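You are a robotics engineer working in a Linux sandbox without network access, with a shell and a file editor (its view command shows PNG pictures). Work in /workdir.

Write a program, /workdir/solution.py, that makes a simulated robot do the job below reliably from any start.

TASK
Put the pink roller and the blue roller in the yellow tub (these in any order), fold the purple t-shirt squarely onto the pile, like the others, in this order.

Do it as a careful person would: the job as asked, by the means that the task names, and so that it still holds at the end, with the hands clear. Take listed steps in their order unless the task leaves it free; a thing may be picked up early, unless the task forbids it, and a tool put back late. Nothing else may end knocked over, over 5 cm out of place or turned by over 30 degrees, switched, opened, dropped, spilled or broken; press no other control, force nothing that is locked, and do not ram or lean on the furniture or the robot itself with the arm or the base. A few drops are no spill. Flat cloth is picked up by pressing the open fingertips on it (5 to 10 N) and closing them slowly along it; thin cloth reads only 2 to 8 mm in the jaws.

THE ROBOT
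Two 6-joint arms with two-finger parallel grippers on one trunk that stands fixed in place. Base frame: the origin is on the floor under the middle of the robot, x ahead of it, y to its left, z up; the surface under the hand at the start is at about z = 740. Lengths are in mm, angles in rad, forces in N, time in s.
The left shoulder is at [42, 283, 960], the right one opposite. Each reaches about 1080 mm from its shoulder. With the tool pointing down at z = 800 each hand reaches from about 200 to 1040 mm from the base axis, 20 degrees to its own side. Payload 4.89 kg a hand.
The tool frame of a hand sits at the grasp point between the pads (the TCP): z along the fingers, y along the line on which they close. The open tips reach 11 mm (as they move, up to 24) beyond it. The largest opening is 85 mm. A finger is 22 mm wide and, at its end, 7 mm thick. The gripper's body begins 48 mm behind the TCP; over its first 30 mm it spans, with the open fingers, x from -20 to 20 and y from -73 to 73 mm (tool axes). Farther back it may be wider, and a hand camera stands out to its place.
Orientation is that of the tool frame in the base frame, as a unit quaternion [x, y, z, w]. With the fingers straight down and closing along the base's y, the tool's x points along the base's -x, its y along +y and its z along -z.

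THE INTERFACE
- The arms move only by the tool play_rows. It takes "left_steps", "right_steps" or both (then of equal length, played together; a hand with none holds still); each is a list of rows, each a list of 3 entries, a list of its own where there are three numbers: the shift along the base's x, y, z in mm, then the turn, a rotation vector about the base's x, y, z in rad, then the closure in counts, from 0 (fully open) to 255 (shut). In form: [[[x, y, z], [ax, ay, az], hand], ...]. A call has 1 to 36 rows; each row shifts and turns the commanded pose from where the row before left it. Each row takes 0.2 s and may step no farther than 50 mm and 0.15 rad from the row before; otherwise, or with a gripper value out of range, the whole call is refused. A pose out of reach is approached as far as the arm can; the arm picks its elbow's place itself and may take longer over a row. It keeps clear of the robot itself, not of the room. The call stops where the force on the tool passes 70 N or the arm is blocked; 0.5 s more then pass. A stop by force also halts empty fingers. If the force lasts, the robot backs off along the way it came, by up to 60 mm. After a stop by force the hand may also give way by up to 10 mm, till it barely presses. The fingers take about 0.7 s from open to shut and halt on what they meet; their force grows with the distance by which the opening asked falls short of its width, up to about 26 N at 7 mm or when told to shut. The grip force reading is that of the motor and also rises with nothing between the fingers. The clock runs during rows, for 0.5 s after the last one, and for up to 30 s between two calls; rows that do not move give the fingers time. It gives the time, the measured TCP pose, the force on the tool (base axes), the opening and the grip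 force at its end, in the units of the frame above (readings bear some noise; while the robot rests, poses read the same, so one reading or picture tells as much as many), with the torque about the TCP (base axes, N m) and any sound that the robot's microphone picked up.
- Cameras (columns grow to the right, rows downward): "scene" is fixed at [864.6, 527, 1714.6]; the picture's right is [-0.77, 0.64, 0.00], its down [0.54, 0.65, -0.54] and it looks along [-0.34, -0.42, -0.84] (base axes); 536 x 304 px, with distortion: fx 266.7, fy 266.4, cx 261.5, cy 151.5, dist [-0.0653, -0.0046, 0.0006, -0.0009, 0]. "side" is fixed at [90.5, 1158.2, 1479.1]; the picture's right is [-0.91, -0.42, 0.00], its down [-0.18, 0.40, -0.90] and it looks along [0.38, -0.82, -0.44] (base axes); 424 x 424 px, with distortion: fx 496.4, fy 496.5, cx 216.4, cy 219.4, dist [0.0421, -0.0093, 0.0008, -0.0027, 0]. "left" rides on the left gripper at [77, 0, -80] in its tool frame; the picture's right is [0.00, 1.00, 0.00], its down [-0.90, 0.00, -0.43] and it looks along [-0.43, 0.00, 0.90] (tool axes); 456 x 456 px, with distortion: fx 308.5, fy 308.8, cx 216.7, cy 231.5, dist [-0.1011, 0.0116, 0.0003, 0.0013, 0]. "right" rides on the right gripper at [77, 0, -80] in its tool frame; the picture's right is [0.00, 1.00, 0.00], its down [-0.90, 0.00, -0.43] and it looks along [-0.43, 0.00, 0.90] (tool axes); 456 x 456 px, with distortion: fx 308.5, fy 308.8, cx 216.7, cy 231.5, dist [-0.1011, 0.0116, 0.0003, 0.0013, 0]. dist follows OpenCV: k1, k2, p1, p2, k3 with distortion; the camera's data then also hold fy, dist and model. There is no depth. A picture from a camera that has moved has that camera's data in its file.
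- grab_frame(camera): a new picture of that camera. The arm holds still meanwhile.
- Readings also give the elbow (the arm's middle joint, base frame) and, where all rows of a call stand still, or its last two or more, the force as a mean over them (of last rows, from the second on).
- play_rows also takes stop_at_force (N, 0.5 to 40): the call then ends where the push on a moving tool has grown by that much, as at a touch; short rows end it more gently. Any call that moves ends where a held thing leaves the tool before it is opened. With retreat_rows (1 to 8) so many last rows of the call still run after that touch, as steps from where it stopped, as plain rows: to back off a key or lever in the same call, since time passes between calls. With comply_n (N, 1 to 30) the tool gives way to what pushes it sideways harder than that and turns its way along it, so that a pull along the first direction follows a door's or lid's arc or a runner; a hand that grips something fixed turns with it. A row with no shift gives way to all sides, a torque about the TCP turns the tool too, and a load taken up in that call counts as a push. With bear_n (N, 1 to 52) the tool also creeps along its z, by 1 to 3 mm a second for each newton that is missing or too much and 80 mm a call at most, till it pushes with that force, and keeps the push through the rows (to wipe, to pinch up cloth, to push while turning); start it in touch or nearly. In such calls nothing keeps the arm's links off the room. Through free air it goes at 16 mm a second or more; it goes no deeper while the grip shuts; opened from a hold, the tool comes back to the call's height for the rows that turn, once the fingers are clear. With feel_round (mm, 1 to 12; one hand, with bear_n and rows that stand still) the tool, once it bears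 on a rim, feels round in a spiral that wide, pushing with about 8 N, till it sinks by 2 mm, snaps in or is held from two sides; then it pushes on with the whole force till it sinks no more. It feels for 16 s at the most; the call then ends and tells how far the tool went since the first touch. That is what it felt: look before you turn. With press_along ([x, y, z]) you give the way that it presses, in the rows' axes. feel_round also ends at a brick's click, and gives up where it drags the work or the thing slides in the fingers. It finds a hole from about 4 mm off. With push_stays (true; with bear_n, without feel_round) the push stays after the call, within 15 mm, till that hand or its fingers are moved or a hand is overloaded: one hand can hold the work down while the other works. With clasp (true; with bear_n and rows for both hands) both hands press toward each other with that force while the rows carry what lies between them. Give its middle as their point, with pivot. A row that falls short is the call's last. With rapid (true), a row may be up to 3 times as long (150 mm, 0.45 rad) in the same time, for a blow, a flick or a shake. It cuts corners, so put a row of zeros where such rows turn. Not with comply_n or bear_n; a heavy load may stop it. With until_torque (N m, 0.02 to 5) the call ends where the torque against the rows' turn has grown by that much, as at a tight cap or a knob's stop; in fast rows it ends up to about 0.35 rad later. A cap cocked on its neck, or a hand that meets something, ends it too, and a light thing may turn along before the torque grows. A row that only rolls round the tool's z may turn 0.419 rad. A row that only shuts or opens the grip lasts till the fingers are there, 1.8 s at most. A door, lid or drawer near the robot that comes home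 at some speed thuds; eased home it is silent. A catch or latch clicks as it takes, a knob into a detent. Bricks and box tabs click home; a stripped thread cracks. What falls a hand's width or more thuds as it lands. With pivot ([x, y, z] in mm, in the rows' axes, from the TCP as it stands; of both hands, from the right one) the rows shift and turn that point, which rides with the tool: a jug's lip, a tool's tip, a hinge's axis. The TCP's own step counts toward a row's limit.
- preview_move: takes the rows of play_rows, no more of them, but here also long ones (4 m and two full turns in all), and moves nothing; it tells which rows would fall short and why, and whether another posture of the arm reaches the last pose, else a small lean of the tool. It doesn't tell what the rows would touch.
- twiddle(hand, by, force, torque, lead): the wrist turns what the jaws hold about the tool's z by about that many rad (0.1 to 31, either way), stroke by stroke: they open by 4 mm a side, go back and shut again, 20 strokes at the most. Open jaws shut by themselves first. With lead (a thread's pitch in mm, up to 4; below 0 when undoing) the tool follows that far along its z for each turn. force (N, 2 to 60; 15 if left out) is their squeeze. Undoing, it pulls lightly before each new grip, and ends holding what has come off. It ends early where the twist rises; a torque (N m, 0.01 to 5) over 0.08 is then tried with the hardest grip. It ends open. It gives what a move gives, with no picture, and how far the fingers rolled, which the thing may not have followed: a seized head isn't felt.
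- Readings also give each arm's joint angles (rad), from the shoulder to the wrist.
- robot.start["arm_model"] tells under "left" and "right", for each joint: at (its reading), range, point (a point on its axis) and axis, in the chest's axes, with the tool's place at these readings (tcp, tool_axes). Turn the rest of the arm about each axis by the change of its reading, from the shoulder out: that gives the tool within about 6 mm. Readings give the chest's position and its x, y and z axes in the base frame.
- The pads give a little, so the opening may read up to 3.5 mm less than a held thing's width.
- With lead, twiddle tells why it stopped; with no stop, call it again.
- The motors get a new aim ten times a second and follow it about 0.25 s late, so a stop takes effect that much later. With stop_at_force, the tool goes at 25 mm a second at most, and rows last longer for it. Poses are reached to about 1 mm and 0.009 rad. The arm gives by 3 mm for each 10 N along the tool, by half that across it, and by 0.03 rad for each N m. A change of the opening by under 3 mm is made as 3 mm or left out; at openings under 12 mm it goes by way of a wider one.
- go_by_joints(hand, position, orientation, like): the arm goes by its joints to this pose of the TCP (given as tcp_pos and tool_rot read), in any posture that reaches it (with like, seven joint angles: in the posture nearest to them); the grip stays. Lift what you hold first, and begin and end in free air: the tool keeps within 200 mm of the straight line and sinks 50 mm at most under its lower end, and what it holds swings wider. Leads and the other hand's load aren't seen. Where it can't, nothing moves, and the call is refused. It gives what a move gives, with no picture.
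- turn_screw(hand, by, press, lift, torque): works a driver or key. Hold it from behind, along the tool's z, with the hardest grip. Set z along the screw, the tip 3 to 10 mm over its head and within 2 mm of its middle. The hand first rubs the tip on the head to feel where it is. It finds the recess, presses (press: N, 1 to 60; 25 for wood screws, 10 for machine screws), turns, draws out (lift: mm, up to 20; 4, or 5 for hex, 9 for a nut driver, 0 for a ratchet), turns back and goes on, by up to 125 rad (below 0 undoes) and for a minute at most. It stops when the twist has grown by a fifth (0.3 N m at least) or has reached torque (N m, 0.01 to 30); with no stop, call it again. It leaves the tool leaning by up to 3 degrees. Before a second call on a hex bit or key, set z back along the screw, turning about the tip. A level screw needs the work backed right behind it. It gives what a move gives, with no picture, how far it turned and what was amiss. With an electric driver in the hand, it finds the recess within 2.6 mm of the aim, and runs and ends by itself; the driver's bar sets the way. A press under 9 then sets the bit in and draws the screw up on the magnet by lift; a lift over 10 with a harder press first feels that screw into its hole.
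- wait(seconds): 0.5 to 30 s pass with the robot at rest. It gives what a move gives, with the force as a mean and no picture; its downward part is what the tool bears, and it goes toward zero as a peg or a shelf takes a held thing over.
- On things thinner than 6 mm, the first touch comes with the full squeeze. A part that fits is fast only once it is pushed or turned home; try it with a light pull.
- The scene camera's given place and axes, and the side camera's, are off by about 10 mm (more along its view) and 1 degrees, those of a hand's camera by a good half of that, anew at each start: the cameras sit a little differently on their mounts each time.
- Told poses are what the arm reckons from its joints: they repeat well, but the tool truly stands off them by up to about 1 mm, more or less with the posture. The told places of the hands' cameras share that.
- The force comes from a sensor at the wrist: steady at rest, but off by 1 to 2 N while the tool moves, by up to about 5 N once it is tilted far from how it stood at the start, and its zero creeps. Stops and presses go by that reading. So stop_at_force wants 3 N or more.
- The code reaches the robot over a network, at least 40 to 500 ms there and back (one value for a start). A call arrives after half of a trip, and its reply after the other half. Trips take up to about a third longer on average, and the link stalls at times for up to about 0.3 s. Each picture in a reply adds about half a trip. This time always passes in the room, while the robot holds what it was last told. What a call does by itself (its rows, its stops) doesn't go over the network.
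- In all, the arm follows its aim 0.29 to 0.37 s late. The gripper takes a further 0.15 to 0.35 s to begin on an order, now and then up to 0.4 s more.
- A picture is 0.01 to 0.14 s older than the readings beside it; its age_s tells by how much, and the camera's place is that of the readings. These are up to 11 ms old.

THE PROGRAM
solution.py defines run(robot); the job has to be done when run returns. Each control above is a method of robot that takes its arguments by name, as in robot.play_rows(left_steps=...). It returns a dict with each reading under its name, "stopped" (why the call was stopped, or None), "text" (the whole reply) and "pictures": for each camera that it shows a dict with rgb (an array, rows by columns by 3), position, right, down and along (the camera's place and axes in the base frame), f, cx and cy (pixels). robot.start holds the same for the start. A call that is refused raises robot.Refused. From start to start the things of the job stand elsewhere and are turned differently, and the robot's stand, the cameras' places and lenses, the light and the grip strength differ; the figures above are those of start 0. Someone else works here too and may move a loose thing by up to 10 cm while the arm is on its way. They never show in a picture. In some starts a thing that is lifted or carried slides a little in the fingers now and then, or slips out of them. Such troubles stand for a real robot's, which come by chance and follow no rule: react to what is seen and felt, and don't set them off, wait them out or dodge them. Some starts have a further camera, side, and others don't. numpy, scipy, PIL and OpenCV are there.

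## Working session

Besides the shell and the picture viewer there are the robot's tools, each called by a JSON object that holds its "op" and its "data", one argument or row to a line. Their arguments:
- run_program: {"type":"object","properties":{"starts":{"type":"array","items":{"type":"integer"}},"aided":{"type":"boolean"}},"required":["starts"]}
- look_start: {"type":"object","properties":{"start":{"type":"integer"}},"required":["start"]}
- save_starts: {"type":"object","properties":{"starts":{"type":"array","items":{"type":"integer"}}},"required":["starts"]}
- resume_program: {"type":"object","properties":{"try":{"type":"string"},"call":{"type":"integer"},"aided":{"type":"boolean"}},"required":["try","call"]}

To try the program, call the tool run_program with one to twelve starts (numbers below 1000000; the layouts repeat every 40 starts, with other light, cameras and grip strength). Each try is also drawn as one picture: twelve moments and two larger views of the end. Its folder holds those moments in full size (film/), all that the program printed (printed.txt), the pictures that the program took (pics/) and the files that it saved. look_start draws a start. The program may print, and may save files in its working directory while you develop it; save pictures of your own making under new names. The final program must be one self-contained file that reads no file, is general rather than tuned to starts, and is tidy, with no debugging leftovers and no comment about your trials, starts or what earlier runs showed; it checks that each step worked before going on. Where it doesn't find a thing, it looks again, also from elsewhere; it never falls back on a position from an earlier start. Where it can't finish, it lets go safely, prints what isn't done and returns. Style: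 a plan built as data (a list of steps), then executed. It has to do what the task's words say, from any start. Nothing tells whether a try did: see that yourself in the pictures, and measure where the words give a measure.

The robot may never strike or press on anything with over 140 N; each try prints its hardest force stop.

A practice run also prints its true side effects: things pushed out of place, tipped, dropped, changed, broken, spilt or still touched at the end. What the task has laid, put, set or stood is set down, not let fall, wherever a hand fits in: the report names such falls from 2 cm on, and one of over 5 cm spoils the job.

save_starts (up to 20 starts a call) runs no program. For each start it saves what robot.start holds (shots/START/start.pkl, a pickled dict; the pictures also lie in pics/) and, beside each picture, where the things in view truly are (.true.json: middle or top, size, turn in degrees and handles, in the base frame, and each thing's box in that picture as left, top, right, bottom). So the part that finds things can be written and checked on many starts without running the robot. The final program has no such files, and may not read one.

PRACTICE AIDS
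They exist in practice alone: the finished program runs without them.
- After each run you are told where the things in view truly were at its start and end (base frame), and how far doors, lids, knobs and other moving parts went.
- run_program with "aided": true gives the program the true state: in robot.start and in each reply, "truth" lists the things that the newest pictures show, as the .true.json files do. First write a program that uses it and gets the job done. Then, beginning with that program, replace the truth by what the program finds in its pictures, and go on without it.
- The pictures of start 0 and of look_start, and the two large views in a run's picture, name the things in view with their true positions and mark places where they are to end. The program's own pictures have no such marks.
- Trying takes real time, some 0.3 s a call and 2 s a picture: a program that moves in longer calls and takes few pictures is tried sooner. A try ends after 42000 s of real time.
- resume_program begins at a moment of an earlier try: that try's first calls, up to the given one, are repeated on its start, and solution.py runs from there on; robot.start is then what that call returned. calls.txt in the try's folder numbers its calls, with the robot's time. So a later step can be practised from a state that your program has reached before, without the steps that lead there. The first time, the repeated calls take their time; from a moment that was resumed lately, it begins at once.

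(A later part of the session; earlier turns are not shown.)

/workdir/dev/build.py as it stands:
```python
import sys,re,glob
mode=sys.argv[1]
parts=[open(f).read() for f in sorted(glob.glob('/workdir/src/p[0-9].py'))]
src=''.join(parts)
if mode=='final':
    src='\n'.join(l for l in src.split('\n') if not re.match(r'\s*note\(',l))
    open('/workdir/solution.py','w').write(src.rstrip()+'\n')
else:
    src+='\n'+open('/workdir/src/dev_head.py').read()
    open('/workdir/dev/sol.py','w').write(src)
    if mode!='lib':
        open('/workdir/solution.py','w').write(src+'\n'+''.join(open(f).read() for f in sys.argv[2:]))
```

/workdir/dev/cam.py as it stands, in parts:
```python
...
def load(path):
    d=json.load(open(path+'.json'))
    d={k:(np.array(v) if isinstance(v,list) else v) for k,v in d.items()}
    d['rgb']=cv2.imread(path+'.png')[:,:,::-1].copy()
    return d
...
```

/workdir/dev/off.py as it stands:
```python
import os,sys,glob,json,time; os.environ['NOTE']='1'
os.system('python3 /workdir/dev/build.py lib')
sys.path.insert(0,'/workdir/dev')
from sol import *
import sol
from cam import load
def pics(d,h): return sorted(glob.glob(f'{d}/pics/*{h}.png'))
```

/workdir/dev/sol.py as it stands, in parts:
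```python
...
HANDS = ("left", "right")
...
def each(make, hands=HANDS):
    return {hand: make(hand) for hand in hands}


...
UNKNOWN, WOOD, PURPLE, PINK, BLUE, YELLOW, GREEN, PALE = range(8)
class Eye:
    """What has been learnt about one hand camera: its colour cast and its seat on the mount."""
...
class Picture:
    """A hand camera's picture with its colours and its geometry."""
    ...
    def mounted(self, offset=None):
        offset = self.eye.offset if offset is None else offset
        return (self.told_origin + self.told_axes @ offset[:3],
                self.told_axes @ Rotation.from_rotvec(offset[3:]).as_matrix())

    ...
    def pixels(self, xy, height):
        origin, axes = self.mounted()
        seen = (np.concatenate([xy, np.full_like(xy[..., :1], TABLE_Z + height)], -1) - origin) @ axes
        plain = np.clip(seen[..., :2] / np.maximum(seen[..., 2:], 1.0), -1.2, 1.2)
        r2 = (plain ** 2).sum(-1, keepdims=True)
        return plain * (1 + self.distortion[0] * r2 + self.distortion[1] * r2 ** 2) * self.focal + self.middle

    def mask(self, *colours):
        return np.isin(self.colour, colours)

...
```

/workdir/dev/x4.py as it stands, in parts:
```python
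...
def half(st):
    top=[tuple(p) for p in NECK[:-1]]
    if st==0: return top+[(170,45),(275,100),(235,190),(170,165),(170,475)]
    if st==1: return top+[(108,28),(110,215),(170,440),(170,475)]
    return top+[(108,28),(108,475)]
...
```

```bash
cd /workdir && cat dev/states.py && cat > dev/lg.sh <<'E'
#!/bin/bash
# summary of a log from the shirt on
awk '/^#[0-9]+ t=/{t=$2; n=$1} /STEP take the t/{on=1} on&&!/^#|TRUTH|^JOB/{print n,t,$0} on&&/^#.*(stopped|reach)/&&!/changed by/{print}' $1/log.txt | cut -c1-${2:-170}
E
chmod +x dev/lg.sh; dev/lg.sh runs/021_start95; echo; dev/lg.sh runs/021_start83
```

```text
exec(open('/workdir/dev/off.py').read())
import pickle,re
def states(d):
    J=pickle.load(open(d+'/job.pkl','rb')); L=open(d+'/log.txt').read().split('\n'); out=[]
    eyes=each(lambda h:Eye())
    for h in HANDS: eyes[h].offset,eyes[h].wood=J[h][0],list(J[h][1])
    files=sorted(f for f in glob.glob(d+'/pics/*.png') if not os.path.basename(f).startswith('000')); k=0; cur=None
    for l in L:
        if l.startswith('STATE'): cur=dict(files=[],truth=None,tag=l,eyes=eyes,edge=J['edge'],middle=J['middle'],dir=d); out.append(cur)
        m=re.match(r'#(\d+) picture (\w+)',l)
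        if m:
            if cur is not None and len(cur['files'])<4: cur['files'].append(files[k]); take=True
            else: take=False
            k+=1
        if 'TRUTH purple' in l and cur is not None and take:
            cur['truth']=np.array(eval(re.sub(r'(?<=[\d)]) (?=[-\d(])',',',l[l.index('('):l.index('neck')])),float)
    return out
def pictures(s): return [Picture(load(f[:-4]),s['eyes'][f[:-4].split('_')[-1]]) for f in s['files']]
def render(P,lo,hi,cell=2.,height=4):
    g=np.stack(np.meshgrid(np.arange(lo[0],hi[0],cell),np.arange(lo[1],hi[1],cell),indexing='ij'),-1); acc=0;W=1e-9
    for p in P:
        at=p.pixels(g,height).astype('f4'); ok=~ndimage.binary_dilation(ndimage.binary_opening(p.mask(UNKNOWN),iterations=3),iterations=8)
        w=cv2.remap(ok.astype('f4'),at[...,0],at[...,1],1)[...,None]/(1+((g-p.mounted()[0][:2])**2).sum(-1,keepdims=True)/250**2)**4
        r0,b0,l0=np.median(p.eye.wood,0); gain=200/np.exp(l0)*np.array([1,np.exp(r0-.12),np.exp(r0-b0-.34)])
        acc=acc+w*cv2.remap(p.rgb,at[...,0],at[...,1],2)*gain; W=W+w
    return np.clip(acc/W,0,255).astype('u1')[...,::-1].copy()
def tile(ims,cols,out='/workdir/v/a.png'):
    while len(ims)%cols: ims.append(ims[0]*0)
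    cv2.imwrite(out,np.vstack([np.hstack(ims[i:i+cols]) for i in range(0,len(ims),cols)]))
#51 t=77.4 STEP take the t-shirt out
#53 t=80.2 basket ([754 308] 0.182 [134 124]) heap [735 329]
#53 t=80.2 middle -54 -73 -54
#59 t=98.0 corner left [731 -80] [-0.703 0.711]
#65 t=116.2 corner right [689 -250] [0.0387 0.999]
#72 t=130.1 width 522 True
#74 t=137.8 STEP spread the t-shirt out
#78 t=143.1 LOOKED 4 397 -54
#78 t=143.1 collar [556 116] [-0.255 -0.967] 4.22 area 132108
#78 t=143.1 corner right [793 -232] [-0.815 0.58]
#87 t=164.2 corner left [559 110] [0.522 -0.853]
#94 t=179.2 width 524 True
#100 t=192.0 LOOKED 4 397 -54
#100 t=192.0 collar [669 89] [-0.815 -0.58] 0.326 area 114772
#100 t=192.0 lie ([669 89] [-0.578 -0.816]) 398 [3.49 5.69 8.47 2.2 9.17 0.633] motif 8
#108 t=207.8 width 302 True
#114 t=221.9 LOOKED 4 397 -54
#114 t=221.9 collar [398 -50] [0.996 -0.0889] 1.34 area 164876
#114 t=221.9 lie ([398 -50] [0.997 -0.0749]) 467 [0.349 0.347 0.362 0.0939 0 0.703] motif 0
#114 t=221.9 STEP fold its right side in
#120 t=227.4 LOOKED 4 397 -54
#120 t=227.4 check 1 -3.39 9.22
#120 t=227.4 side -1 253 172 [253 130]
#126 t=236.1 fold right (253 132) [512 -288] [529 -57 758 -0.075 -0.0449 -0.598]
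#132 t=245.3 LOOKED 4 397 -54
#132 t=245.3 check 1 3.2 0.623
#132 t=245.3 side -1 107 172 [172 433]
#138 t=254.0 fold right (172 443) [828 -243] [835 -147 751 -0.075 -0.0337 -0.449]
#144 t=265.1 LOOKED 4 397 -54
#144 t=265.1 check 1 3.2 2.43
#144 t=265.1 side -1 108 114 [124 357]
#144 t=265.1 STEP fold its left side in
#150 t=270.7 LOOKED 4 397 -54
#150 t=270.7 check 1 1.35 2.43
#150 t=270.7 side 1 208 162 [208 130]
#155 t=278.3 fold left (208 123) [534 125] [523 -17 758 -0.075 0.0449 0.598]
#161 t=289.4 LOOKED 4 397 -54
#161 t=289.4 check 1 0.603 0.285
#161 t=289.4 side 1 105 163 [163 436]
#167 t=298.1 fold left (163 443) [851 69] [845 -10 751 -0.075 0.187 0.365]
#173 t=309.3 LOOKED 4 397 -54
#173 t=309.3 check 1 0.454 7.21
#173 t=309.3 side 1 106 106 [106 452]
#173 t=309.3 STEP fold it in half
#179 t=314.8 LOOKED 4 397 -54
#179 t=314.8 check 1 0.454 7.21
#179 t=314.8 strip ([634 -72] -0.0749 [237 111])
#185 t=327.0 hem 344 337 330
#193 t=338.4 LOOKED 4 397 -54
#193 t=338.4 package ([632 -74] -0.0975 [119 113]) 0.907
#193 t=338.4 STEP slide the pile within reach of both hands
#196 t=342.1 pile ([774 -584] -0.00594 [111 99])
#196 t=342.1 slide 240
#201 t=357.2 pile ([777 -328] -0.0458 [111 100])
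#201 t=357.2 slide 0
#201 t=357.2 STEP lay the t-shirt on the pile
#208 t=364.6 LOOKED 4 397 -54
#208 t=364.6 package ([632 -74] -0.0986 [118 112]) 0.917
#217 t=390.0 package ([775 -320] 0.0267 [115 112]) 0.921
#217 t=390.0 on pile [-5.23 6.38] 0.0725 15
#217 t=390.0 package ([775 -320] 0.0267 [115 112]) 0.921
#225 t=411.8 package ([789 -329] 0 [116 117]) 0.892
#225 t=411.8 on pile [8.14 -2.71] 0.0458 14
#225 t=411.8 STEP slide the pile back
#227 t=413.5 pile ([783 -326] -0.0289 [112 112])
#233 t=429.2 pile ([776 -586] -0.00579 [112 110])
#233 t=429.2 STEP check the rollers and take the hands clear
#235 t=431.9 tub ([536 -455] 1.35 [72 53])
#237 t=433.5 tub ([536 -455] 1.35 [72 53])
#239 t=435.2 UNDONE ()

#51 t=91.4 STEP take the t-shirt out
#53 t=95.3 basket ([691 405] 0.179 [136 126]) heap [672 428]
#53 t=95.3 middle 0 -46 42
#59 t=115.2 corner left [642 2] [-0.86 0.511]
#65 t=133.7 corner right [634 -48] [-0.684 0.73]
#71 t=148.0 width 455 True
#73 t=155.9 STEP spread the t-shirt out
#77 t=162.2 LOOKED 4 296 0
#77 t=162.2 collar [422 -138] [-0.868 0.496] 4.02 area 79740
#77 t=162.2 corner right [538 2] [-0.995 0.1]
#85 t=182.6 corner left [506 202] [-0.121 -0.993]
#92 t=197.2 width 540 True
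#98 t=213.2 LOOKED 4 296 0
#98 t=213.2 collar [546 146] [-0.788 -0.616] 0.751 area 104472
#98 t=213.2 lie ([546 146] [-0.528 -0.849]) 398 [3.5 6.24 8.66 2.29 11 0.703] motif 0
#106 t=230.2 width 291 True
#112 t=245.0 LOOKED 4 296 0
#112 t=245.0 collar [295 4] [1 -0.0179] 0.479 area 163752
#112 t=245.0 lie ([295 4] [0.998 -0.063]) 476 [-0.043 0.415 0.159 0.301 0 0.825] motif 0
#112 t=245.0 STEP fold its right side in
#118 t=254.2 LOOKED 4 296 0
#118 t=254.2 check 1 -2.53 9.83
#118 t=254.2 side -1 202 170 [202 100]
#123 t=264.9 fold right (202 139) [422 -183] [430 -53 758 -0.0631 -0.0378 -0.599]
#129 t=277.2 LOOKED 4 296 0
#129 t=277.2 check 1 0.0945 2.14
#129 t=277.2 side -1 116 170 [171 435]
#135 t=287.9 fold right (170 452) [736 -183] [742 -90 751 -0.0631 -0.0284 -0.449]
#141 t=299.4 LOOKED 4 296 0
#141 t=299.4 check 1 -0.0315 4.64
#141 t=299.4 side -1 114 108 [124 295]
#141 t=299.4 STEP fold its left side in
#147 t=308.4 LOOKED 4 296 0
#147 t=308.4 check 1 0.0945 4.18
#147 t=308.4 side 1 229 157 [229 97]
#152 t=318.1 fold left (229 111) [418 201] [407 18 758 -0.0631 0.0378 0.599]
#158 t=330.2 LOOKED 4 296 0
#158 t=330.2 check 1 -1.9 4.18
#158 t=330.2 side 1 102 149 [149 455]
#164 t=340.8 fold left (149 452) [754 113] [751 62 751 -0.0631 0.0284 0.449]
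#170 t=351.4 LOOKED 4 296 0
#170 t=351.4 check 1 -0.0315 5.55
#170 t=351.4 side 1 104 111 [111 455]
#170 t=351.4 STEP fold it in half
#176 t=360.3 LOOKED 4 296 0
#176 t=360.3 check 1 0.0945 5.55
#176 t=360.3 strip ([535 -20] -0.0196 [239 115])
#183 t=376.3 hem 477 337 468
#191 t=388.5 LOOKED 4 296 0
#191 t=388.5 package ([655 -22] 0 [115 118]) 0.912
#191 t=388.5 STEP slide the pile within reach of both hands
#194 t=393.7 pile ([676 -484] -0.00451 [114 102])
#194 t=393.7 slide 110
#199 t=409.4 pile ([681 -360] -0.0458 [114 106])
#199 t=409.4 slide 0
#199 t=409.4 STEP lay the t-shirt on the pile
#206 t=419.1 LOOKED 4 296 0
#206 t=419.1 package ([655 -22] 0 [115 118]) 0.913
#215 t=446.5 package ([679 -360] -0.0907 [118 116]) 0.949
#215 t=446.5 on pile [-4.16 -1.8] -0.0449 9.38
#215 t=446.5 STEP slide the pile back
#217 t=449.5 pile ([678 -358] -0.0852 [116 115])
#223 t=465.2 pile ([678 -482] -0.0522 [116 114])
#223 t=465.2 STEP check the rollers and take the hands clear
#225 t=468.5 tub ([418 -437] 0.892 [74 54])
#227 t=470.5 tub ([418 -437] 0.891 [73 54])
#229 t=472.7 UNDONE ()
```

View /workdir/runs/021_start95/film.png

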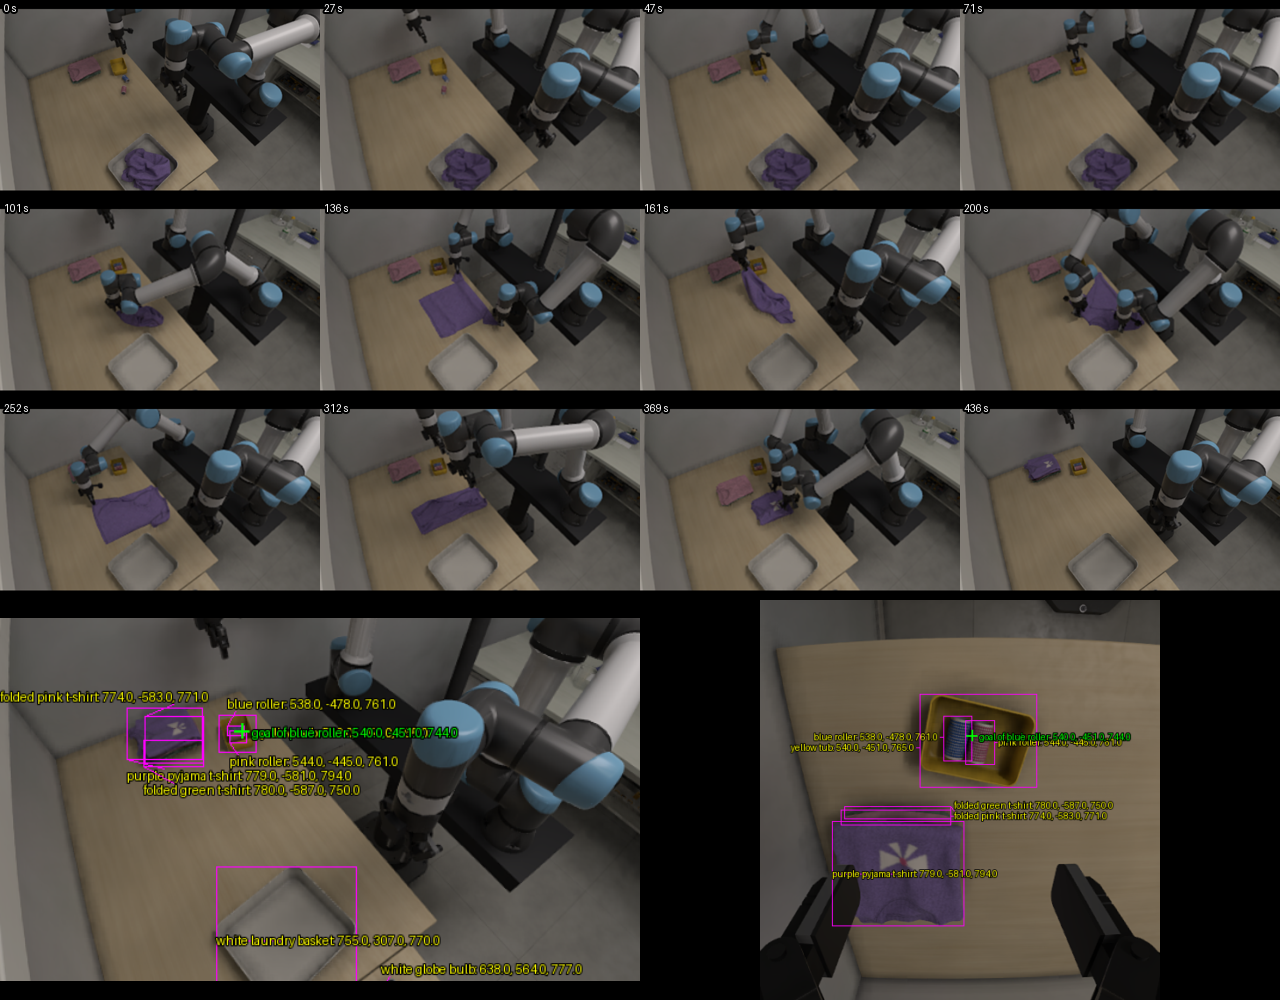

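```bash
cd /workdir && cat > dev/states.py <<'E'
exec(open('/workdir/dev/off.py').read())
import pickle,re
def states(d):
    J=pickle.load(open(d+'/job.pkl','rb')); L=open(d+'/log.txt').read().split('\n'); out=[]
    eyes=each(lambda h:Eye())
    for h in HANDS: eyes[h].offset,eyes[h].wood=J[h][0],list(J[h][1])
    files=sorted(f for f in glob.glob(d+'/pics/*.png') if not os.path.basename(f).startswith('000')); k=0; truth=neck=None; t=n=0; step=''; looked=False
    for l in L:
        m=re.match(r'#(\d+) t=([\d.]+)',l)
        if m: n,t=int(m[1]),float(m[2]); looked=False
        m=re.match(r'#(\d+) picture (\w+)',l)
        if m: k+=1; n=int(m[1])
        if l.startswith('STEP'): step=l[5:]
        if 'TRUTH purple' in l:
            truth=np.array(eval(re.sub(r'(?<=[\d)]) (?=[-\d(])',',',l[l.index('('):l.index('neck')])),float)
            neck=np.array(l[l.index('neck')+6:l.index(') open')].split(),float)
        base=dict(truth=truth,neck=neck,eyes=eyes,edge=J['edge'],dir=d,t=t,n=n,step=step)
        if l.startswith('LOOKED'):
            w=l.split(); out.append(dict(base,files=files[k-int(w[1]):k],middle=float(w[3]),kind='look')); looked=True
        if l.startswith('on pile'): out.append(dict(base,files=files[k-1:k],middle=J['middle'],kind='pile'))
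    return out
def pictures(s): return [Picture(load(f[:-4]),s['eyes'][f[:-4].split('_')[-1]]) for f in s['files']]
def render(P,lo,hi,cell=2.,height=4):
    g=np.stack(np.meshgrid(np.arange(lo[0],hi[0],cell),np.arange(lo[1],hi[1],cell),indexing='ij'),-1); acc=0;W=1e-9
    for p in P:
        at=p.pixels(g,height).astype('f4'); ok=~ndimage.binary_dilation(ndimage.binary_opening(p.mask(UNKNOWN),iterations=3),iterations=8)
        w=cv2.remap(ok.astype('f4'),at[...,0],at[...,1],1)[...,None]/(1+((g-p.mounted()[0][:2])**2).sum(-1,keepdims=True)/250**2)**4
        r0,b0,l0=np.median(p.eye.wood,0); gain=200/np.exp(l0)*np.array([1,np.exp(r0-.12),np.exp(r0-b0-.34)])
        acc=acc+w*cv2.remap(p.rgb,at[...,0],at[...,1],2)*gain; W=W+w
    return np.clip(acc/W,0,255).astype('u1')[...,::-1].copy()
def tile(ims,cols,out='/workdir/v/a.png'):
    while len(ims)%cols: ims.append(ims[0]*0)
    cv2.imwrite(out,np.vstack([np.hstack(ims[i:i+cols]) for i in range(0,len(ims),cols)]))
def show(s,cell=3.,half=(290,330),centre=None,height=4):
    c=np.array((s['edge']+half[0]-40,s['middle']) if centre is None else centre,float); lo=np.round(c-half)
    im=render(pictures(s),lo,lo+2*np.array(half),cell,height)
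    if s['truth'] is not None:
        for i,p in enumerate([*s['truth'],s['neck']]):
            cv2.circle(im,tuple(int(v) for v in ((p[:2]-lo)/cell)[::-1]),2,[(0,0,255),(0,140,255),(0,255,0),(255,255,0),(255,255,255)][i],-1)
    cv2.putText(im,f"{s['dir'].split('start')[-1]} #{s['n']} t{s['t']:.0f}",(2,11),0,.4,(0,255,255),1); return im
E
cat > dev/film.py <<'E'
# film.py run-dirs...: every look at the shirt, from above (robot at the top, its left to the right)
exec(open('/workdir/dev/states.py').read())
from multiprocessing import Pool
def one(s): return show(s,3.5)
S=[];last=None
for d in sys.argv[1:]:
    for s in states(d):
        if s['kind']=='look' and not (last is not None and last['dir']==d and np.abs(last['truth']-s['truth']).max()<3): S.append(s)
        last=s
tile(Pool(8).map(one,S),8)
E
nproc; python3 dev/film.py runs/021_start{116,101,91,92}; for s in 116 101 91 92; do echo == $s; dev/lg.sh runs/021_start$s | grep -v "LOOKED\|check\|corner"; done
```

```text
2
== 116
#51 t=69.2 STEP take the t-shirt out
#53 t=72.3 basket ([607 403] 0.207 [135 125]) heap [587 424]
#53 t=72.3 middle 21 21 38
#71 t=121.5 width 517 True
#73 t=129.4 STEP spread the t-shirt out
#92 t=166.6 width 570 True
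#98 t=178.8 collar [450 -151] [-0.792 0.611] 0.334 area 103496
#98 t=178.8 lie ([450 -151] [-0.543 0.84]) 401 [3.35 5.6 8.54 2.22 10 0.786] motif 0
#106 t=193.6 width 302 True
#112 t=208.9 collar [200 39] [1 -0.0185] 1.13 area 169808
#112 t=208.9 lie ([200 39] [1 0.0276]) 470 [0.219 0.214 0.241 0.308 0 0.278] motif 0
#112 t=208.9 STEP fold its right side in
#118 t=215.7 side -1 257 169 [257 118]
#124 t=224.4 fold right (257 114) [321 -191] [314 50 758 0.0277 0.0166 -0.6]
#130 t=233.8 side -1 110 137 [137 463]
#136 t=241.4 fold right (137 446) [650 -74] [649 -48 751 0.0277 0.0124 -0.45]
#142 t=250.0 side -1 114 116 [123 322]
#142 t=250.0 STEP fold its left side in
#148 t=255.1 side 1 240 160 [240 136]
#154 t=263.0 fold left (240 136) [330 259] [336 52 758 0.0277 -0.0166 0.6]
#160 t=271.7 side 1 110 132 [141 469]
#166 t=279.3 fold left (132 446) [643 172] [643 155 751 0.0277 -0.0124 0.45]
#172 t=287.7 side 1 114 120 [125 345]
#172 t=287.7 STEP fold it in half
#178 t=292.9 strip ([443 54] 0 [238 119])
#184 t=303.9 hem 478 300 465
#192 t=313.2 package ([559 57] 0.0588 [116 122]) 0.94
#192 t=313.2 SETBACK fold it in half the shirt is not folded squarely
#196 t=315.6 STEP spread the t-shirt out
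#213 t=350.0 width 311 True
#219 t=362.8 collar [221 88] [0.998 0.0634] 2.01 area 80668
#234 t=396.1 width 566 True
#240 t=408.4 collar [427 -129] [-0.791 0.611] 1.58 area 102072
#240 t=408.4 lie ([427 -129] [-0.477 0.879]) 406 [3.12 6.61 9.16 2.69 12 0.789] motif 0
#248 t=423.0 width 297 True
#254 t=436.1 collar [207 13] [1 -6.12e-17] 2 area 156856
#270 t=470.9 width 567 True
#276 t=482.9 collar [430 -130] [-0.776 0.631] 1.67 area 104152
#276 t=482.9 lie ([430 -130] [-0.497 0.868]) 404 [3.21 6.27 9.21 2.4 11 0.669] motif 0
#284 t=497.5 width 298 True
#287 t=508.4 CRASH Traceback (most recent call last):
#287 t=508.4   File "solution.py", line 1384, in run
#287 t=508.4     try: note('UNDONE',[s.name for s in execute(job,[wrap(s) for s in PLAN])]); robot.side()
#287 t=508.4                                         ~~~~~~~^^^^^^^^^^^^^^^^^^^^^^^^^^^^^
#287 t=508.4   File "solution.py", line 1315, in execute
#287 t=508.4     step.action(job, *step.arguments)
#287 t=508.4     ~~~~~~~~~~~^^^^^^^^^^^^^^^^^^^^^^
#287 t=508.4   File "solution.py", line 1382, in act
#287 t=508.4     st.action(job,*a)
#287 t=508.4     ~~~~~~~~~^^^^^^^^
#287 t=508.4   File "solution.py", line 984, in spread_out
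#287 t=508.4     cloth = look_at_shirt(job)
#287 t=508.4   File "solution.py", line 706, in look_at_shirt
#287 t=508.4     pictures += [rig.look(hand) for hand in HANDS]
#287 t=508.4                  ~~~~~~~~^^^^^^
#287 t=508.4   File "solution.py", line 1375, in timed
#287 t=508.4     if job.rig.reading['t']>TIME_LIMIT: raise Late()
#287 t=508.4                                         ^^^^^^^^^^^^
#287 t=508.4 <run_path>.Late
#287 t=508.4 
== 101
#51 t=81.3 STEP take the t-shirt out
#53 t=84.7 basket ([619 451] 0.427 [135 126]) heap [594 468]
#53 t=84.7 middle 32 32 66
#71 t=135.0 width 493 True
#73 t=142.5 STEP spread the t-shirt out
#77 t=147.9 collar [572 -88] [-0.687 0.727] 4.25 area 144084
#93 t=181.1 width 551 True
#99 t=194.8 collar [469 -130] [-0.765 0.644] 0.422 area 103208
#99 t=194.8 lie ([469 -130] [-0.46 0.888]) 409 [3.01 6.18 9.26 2.56 11 0.696] motif 0
#107 t=211.8 width 297 True
#113 t=226.4 collar [247 22] [1 -0.0179] 1.32 area 140584
#113 t=226.4 lie ([247 22] [1 -0.0192]) 416 [2.68 0.463 3.13 0.00915 1.73 0.728] motif 0
#121 t=242.0 width 299 True
#127 t=256.7 collar [257 28] [0.996 -0.0889] 1.46 area 140412
#127 t=256.7 lie ([257 28] [1 -0.0169]) 414 [2.77 0.623 3.33 0.481 1.51 0.765] motif 0
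#135 t=272.3 width 237 True
#141 t=286.2 collar [263 37] [0.999 -0.0545] 0.845 area 152920
#141 t=286.2 lie ([263 37] [0.998 0.0628]) 462 [0.595 1.13 1.27 0.78 1.04 0.845] motif 0
#141 t=286.2 STEP fold its right side in
#147 t=293.8 side -1 224 153 [224 137]
#152 t=302.1 fold right (224 126) [402 -155] [391 19 758 0.0628 0.0377 -0.599]
#158 t=313.0 side -1 108 153 [153 444]
#164 t=322.2 fold right (153 438) [709 -77] [706 -18 751 0.0628 0.0283 -0.449]
#170 t=333.3 side -1 108 106 [113 341]
#170 t=333.3 STEP fold its left side in
#176 t=340.9 side 1 201 156 [201 198]
#181 t=349.2 fold left (201 144) [396 223] [404 95 758 0.0628 -0.0377 0.599]
#187 t=360.1 side 1 102 167 [169 448]
#192 t=367.5 fold left (167 438) [691 221] [696 133 751 0.0628 -0.0283 0.449]
#198 t=377.7 side 1 106 107 [107 442]
#198 t=377.7 STEP fold it in half
#204 t=385.4 strip ([498 51] 0.0533 [242 111])
#210 t=397.9 hem 474 338 462
#218 t=409.4 package ([629 51] 0.111 [122 120]) 0.892
#218 t=409.4 SETBACK fold it in half the shirt is not folded squarely
#222 t=413.2 STEP spread the t-shirt out
#233 t=439.2 SETBACK spread the t-shirt out the shirt is not to be seen on the table
#239 t=452.9 STEP take the t-shirt out
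#242 t=456.7 basket ([619 451] 0.427 [135 126]) heap [455 109]
#242 t=456.7 middle 32 32 66
#262 t=510.1 width 447 True
#264 t=517.5 UNDONE (spread the t-shirt out fold its right side in fold its left side in fold it in half slide the pile within reach of both hands lay the t-shirt on the 
== 91
#51 t=79.7 STEP take the t-shirt out
#53 t=83.5 basket ([693 368] 0.135 [135 125]) heap [676 391]
#53 t=83.5 middle 0 -45 12
#71 t=133.3 width 501 True
#73 t=141.0 STEP spread the t-shirt out
#77 t=146.5 collar [458 -114] [-0.894 0.447] 3.12 area 95416
#90 t=181.5 width 386 True
#96 t=194.9 collar [395 -99] [-0.914 0.406] 3.18 area 90308
#111 t=230.2 width 442 True
#117 t=244.4 collar [417 -145] [-0.826 0.564] 2.69 area 95924
#133 t=280.8 width 564 True
#139 t=293.7 collar [497 -159] [-0.81 0.586] 0.439 area 104836
#139 t=293.7 lie ([497 -159] [-0.511 0.86]) 407 [3.08 5.89 8.84 2.65 11 0.795] motif 0
#147 t=309.9 width 301 True
#153 t=324.0 collar [245 -8] [0.999 0.0333] 0.745 area 161976
#153 t=324.0 lie ([245 -8] [0.995 0.0955]) 471 [0.175 0.352 0.726 0.415 0 0.755] motif 0
#153 t=324.0 STEP fold its right side in
#159 t=332.1 side -1 214 169 [214 158]
#164 t=341.3 fold right (214 117) [379 -186] [364 -33 758 0.0957 0.0573 -0.597]
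#170 t=351.2 side -1 107 151 [168 432]
#176 t=360.2 fold right (151 447) [703 -104] [698 -50 751 0.0957 0.043 -0.448]
#182 t=370.0 side -1 109 112 [127 360]
#182 t=370.0 STEP fold its left side in
#188 t=376.3 side 1 207 159 [207 128]
#193 t=384.2 fold left (207 143) [370 188] [383 49 758 0.0957 -0.0573 0.597]
#199 t=393.9 side 1 107 162 [162 447]
#205 t=402.8 fold left (162 447) [676 185] [683 108 751 0.0957 -0.043 0.448]
#211 t=412.4 side 1 106 114 [120 403]
#211 t=412.4 STEP fold it in half
#217 t=418.7 strip ([476 28] 0.0152 [237 120])
#223 t=430.5 hem 468 291 462
#231 t=441.8 package ([612 25] 0.16 [120 131]) 0.846
#231 t=441.8 SETBACK fold it in half the shirt is not folded squarely
#235 t=444.9 STEP spread the t-shirt out
#252 t=482.2 width 247 True
#265 t=514.5 CRASH Traceback (most recent call last):
#265 t=514.5   File "solution.py", line 1384, in run
#265 t=514.5     try: note('UNDONE',[s.name for s in execute(job,[wrap(s) for s in PLAN])]); robot.side()
#265 t=514.5                                         ~~~~~~~^^^^^^^^^^^^^^^^^^^^^^^^^^^^^
#265 t=514.5   File "solution.py", line 1315, in execute
#265 t=514.5     step.action(job, *step.arguments)
#265 t=514.5     ~~~~~~~~~~~^^^^^^^^^^^^^^^^^^^^^^
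#265 t=514.5   File "solution.py", line 1382, in act
#265 t=514.5     st.action(job,*a)
#265 t=514.5     ~~~~~~~~~^^^^^^^^
#265 t=514.5   File "solution.py", line 993, in spread_out
#265 t=514.5     ~~~~~~~~~~~~~~~~^^^^^^^^^^^
#265 t=514.5     catch_tail(job, OTHER[hand], *trail(job, hand, SHIRT_DIAGONAL, 160), other_rests=False)
#265 t=514.5     ~~~~~~~~~~^^^^^^^^^^^^^^^^^^^^^^^^^^^^^^^^^^^^^^^^^^^^^^^^^^^^^^^^^^^^^^^^^^^^^^^^^^^^^
#265 t=514.5   File "solution.py", line 906, in catch_tail
#265 t=514.5     cloth = cloth_in(job, [job.look_down(hand, tail + 20 * unit(tail - head))])
#265 t=514.5                            ~~~~~~~~~~~~~^^^^^^^^^^^^^^^^^^^^^^^^^^^^^^^^^^^^^
#265 t=514.5   File "solution.py", line 486, in look_down
#265 t=514.5     return rig.look(hand)
#265 t=514.5            ~~~~~~~~^^^^^^
#265 t=514.5   File "solution.py", line 1375, in timed
#265 t=514.5     if job.rig.reading['t']>TIME_LIMIT: raise Late()
#265 t=514.5                                         ^^^^^^^^^^^^
#265 t=514.5 <run_path>.Late
#265 t=514.5 
== 92
#51 t=71.6 STEP take the t-shirt out
#53 t=75.1 basket ([754 351] -0.351 [139 128]) heap [748 377]
#53 t=75.1 middle -20 -8.21 -32
#72 t=125.1 width 510 True
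#74 t=132.5 STEP spread the t-shirt out
#78 t=137.3 collar [691 -144] [-0.81 0.587] 3.94 area 140944
#92 t=171.1 width 555 True
#98 t=183.0 collar [579 -176] [-0.783 0.623] 0.664 area 103244
#98 t=183.0 lie ([579 -176] [-0.495 0.869]) 410 [2.96 5.99 9.39 2.48 12 0.632] motif 0
#105 t=196.6 width 294 True
#111 t=209.8 collar [340 -20] [1 -6.12e-17] 1.26 area 152472
#111 t=209.8 lie ([340 -20] [0.999 -0.0456]) 438 [1.66 -0.021 1.98 0.304 0.422 0.605] motif 0
#119 t=223.7 width 301 True
#125 t=236.9 collar [354 -8] [0.993 -0.115] 1.44 area 169528
#125 t=236.9 lie ([354 -8] [1 0.0106]) 472 [0.135 0.326 0.923 0.834 0 0.678] motif 0
#125 t=236.9 STEP fold its right side in
#131 t=242.3 side -1 255 167 [255 123]
#137 t=250.2 fold right (255 117) [473 -238] [471 -1.44 758 0.0106 0.00636 -0.6]
#143 t=259.9 side -1 113 151 [151 460]
#149 t=268.6 fold right (151 448) [804 -143] [803 -88 751 0.0106 0.00477 -0.45]
#155 t=279.9 side -1 116 111 [123 319]
#155 t=279.9 STEP fold its left side in
#161 t=286.5 side 1 211 163 [211 138]
#166 t=294.9 fold left (211 142) [495 180] [496 33 758 0.0106 -0.00636 0.6]
#172 t=303.9 side 1 96 169 [169 448]
#178 t=311.6 fold left (169 448) [801 155] [802 63 751 0.014 -0.00477 0.45]
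#184 t=321.9 side 1 96 117 [120 409]
#184 t=321.9 STEP fold it in half
#190 t=327.7 strip ([588 -10] 0.0476 [243 118])
#196 t=340.5 hem 386 284 384
#204 t=350.7 package ([635 -2.88] 0.0867 [119 123]) 0.893
#204 t=350.7 SETBACK fold it in half the shirt is not folded squarely
#208 t=353.1 STEP spread the t-shirt out
#225 t=388.4 width 281 True
#246 t=432.1 width 566 True
#252 t=444.0 collar [616 -155] [-0.82 0.572] 0.705 area 114200
#252 t=444.0 lie ([616 -155] [-0.581 0.814]) 399 [3.44 5.39 8.31 2.23 9.78 0.738] motif 2896
#260 t=458.8 width 304 True
#266 t=472.1 collar [342 -11] [0.999 -0.0317] 1.07 area 162952
#266 t=472.1 lie ([342 -11] [0.999 0.0407]) 467 [0.346 0.427 0.655 0.482 0 0.926] motif 0
#266 t=472.1 STEP fold its right side in
#272 t=476.9 side -1 235 169 [235 93]
#278 t=484.6 fold right (235 119) [470 -217] [462 -21 758 0.0407 0.0244 -0.6]
#284 t=495.2 side -1 109 151 [151 446]
#290 t=502.9 fold right (151 443) [791 -133] [789 -78 751 0.0407 0.0183 -0.45]
#293 t=509.9 CRASH Traceback (most recent call last):
#293 t=509.9   File "solution.py", line 1384, in run
#293 t=509.9     try: note('UNDONE',[s.name for s in execute(job,[wrap(s) for s in PLAN])]); robot.side()
#293 t=509.9                                         ~~~~~~~^^^^^^^^^^^^^^^^^^^^^^^^^^^^^
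#293 t=509.9   File "solution.py", line 1315, in execute
#293 t=509.9     step.action(job, *step.arguments)
#293 t=509.9     ~~~~~~~~~~~^^^^^^^^^^^^^^^^^^^^^^
#293 t=509.9   File "solution.py", line 1382, in act
#293 t=509.9     st.action(job,*a)
#293 t=509.9     ~~~~~~~~~^^^^^^^^
#293 t=509.9   File "solution.py", line 1079, in fold_side
#293 t=509.9     cloth = look_at_shirt(job)
#293 t=509.9   File "solution.py", line 706, in look_at_shirt
#293 t=509.9     pictures += [rig.look(hand) for hand in HANDS]
#293 t=509.9                  ~~~~~~~~^^^^^^
#293 t=509.9   File "solution.py", line 1375, in timed
#293 t=509.9     if job.rig.reading['t']>TIME_LIMIT: raise Late()
#293 t=509.9                                         ^^^^^^^^^^^^
#293 t=509.9 <run_path>.Late
#293 t=509.9 
```

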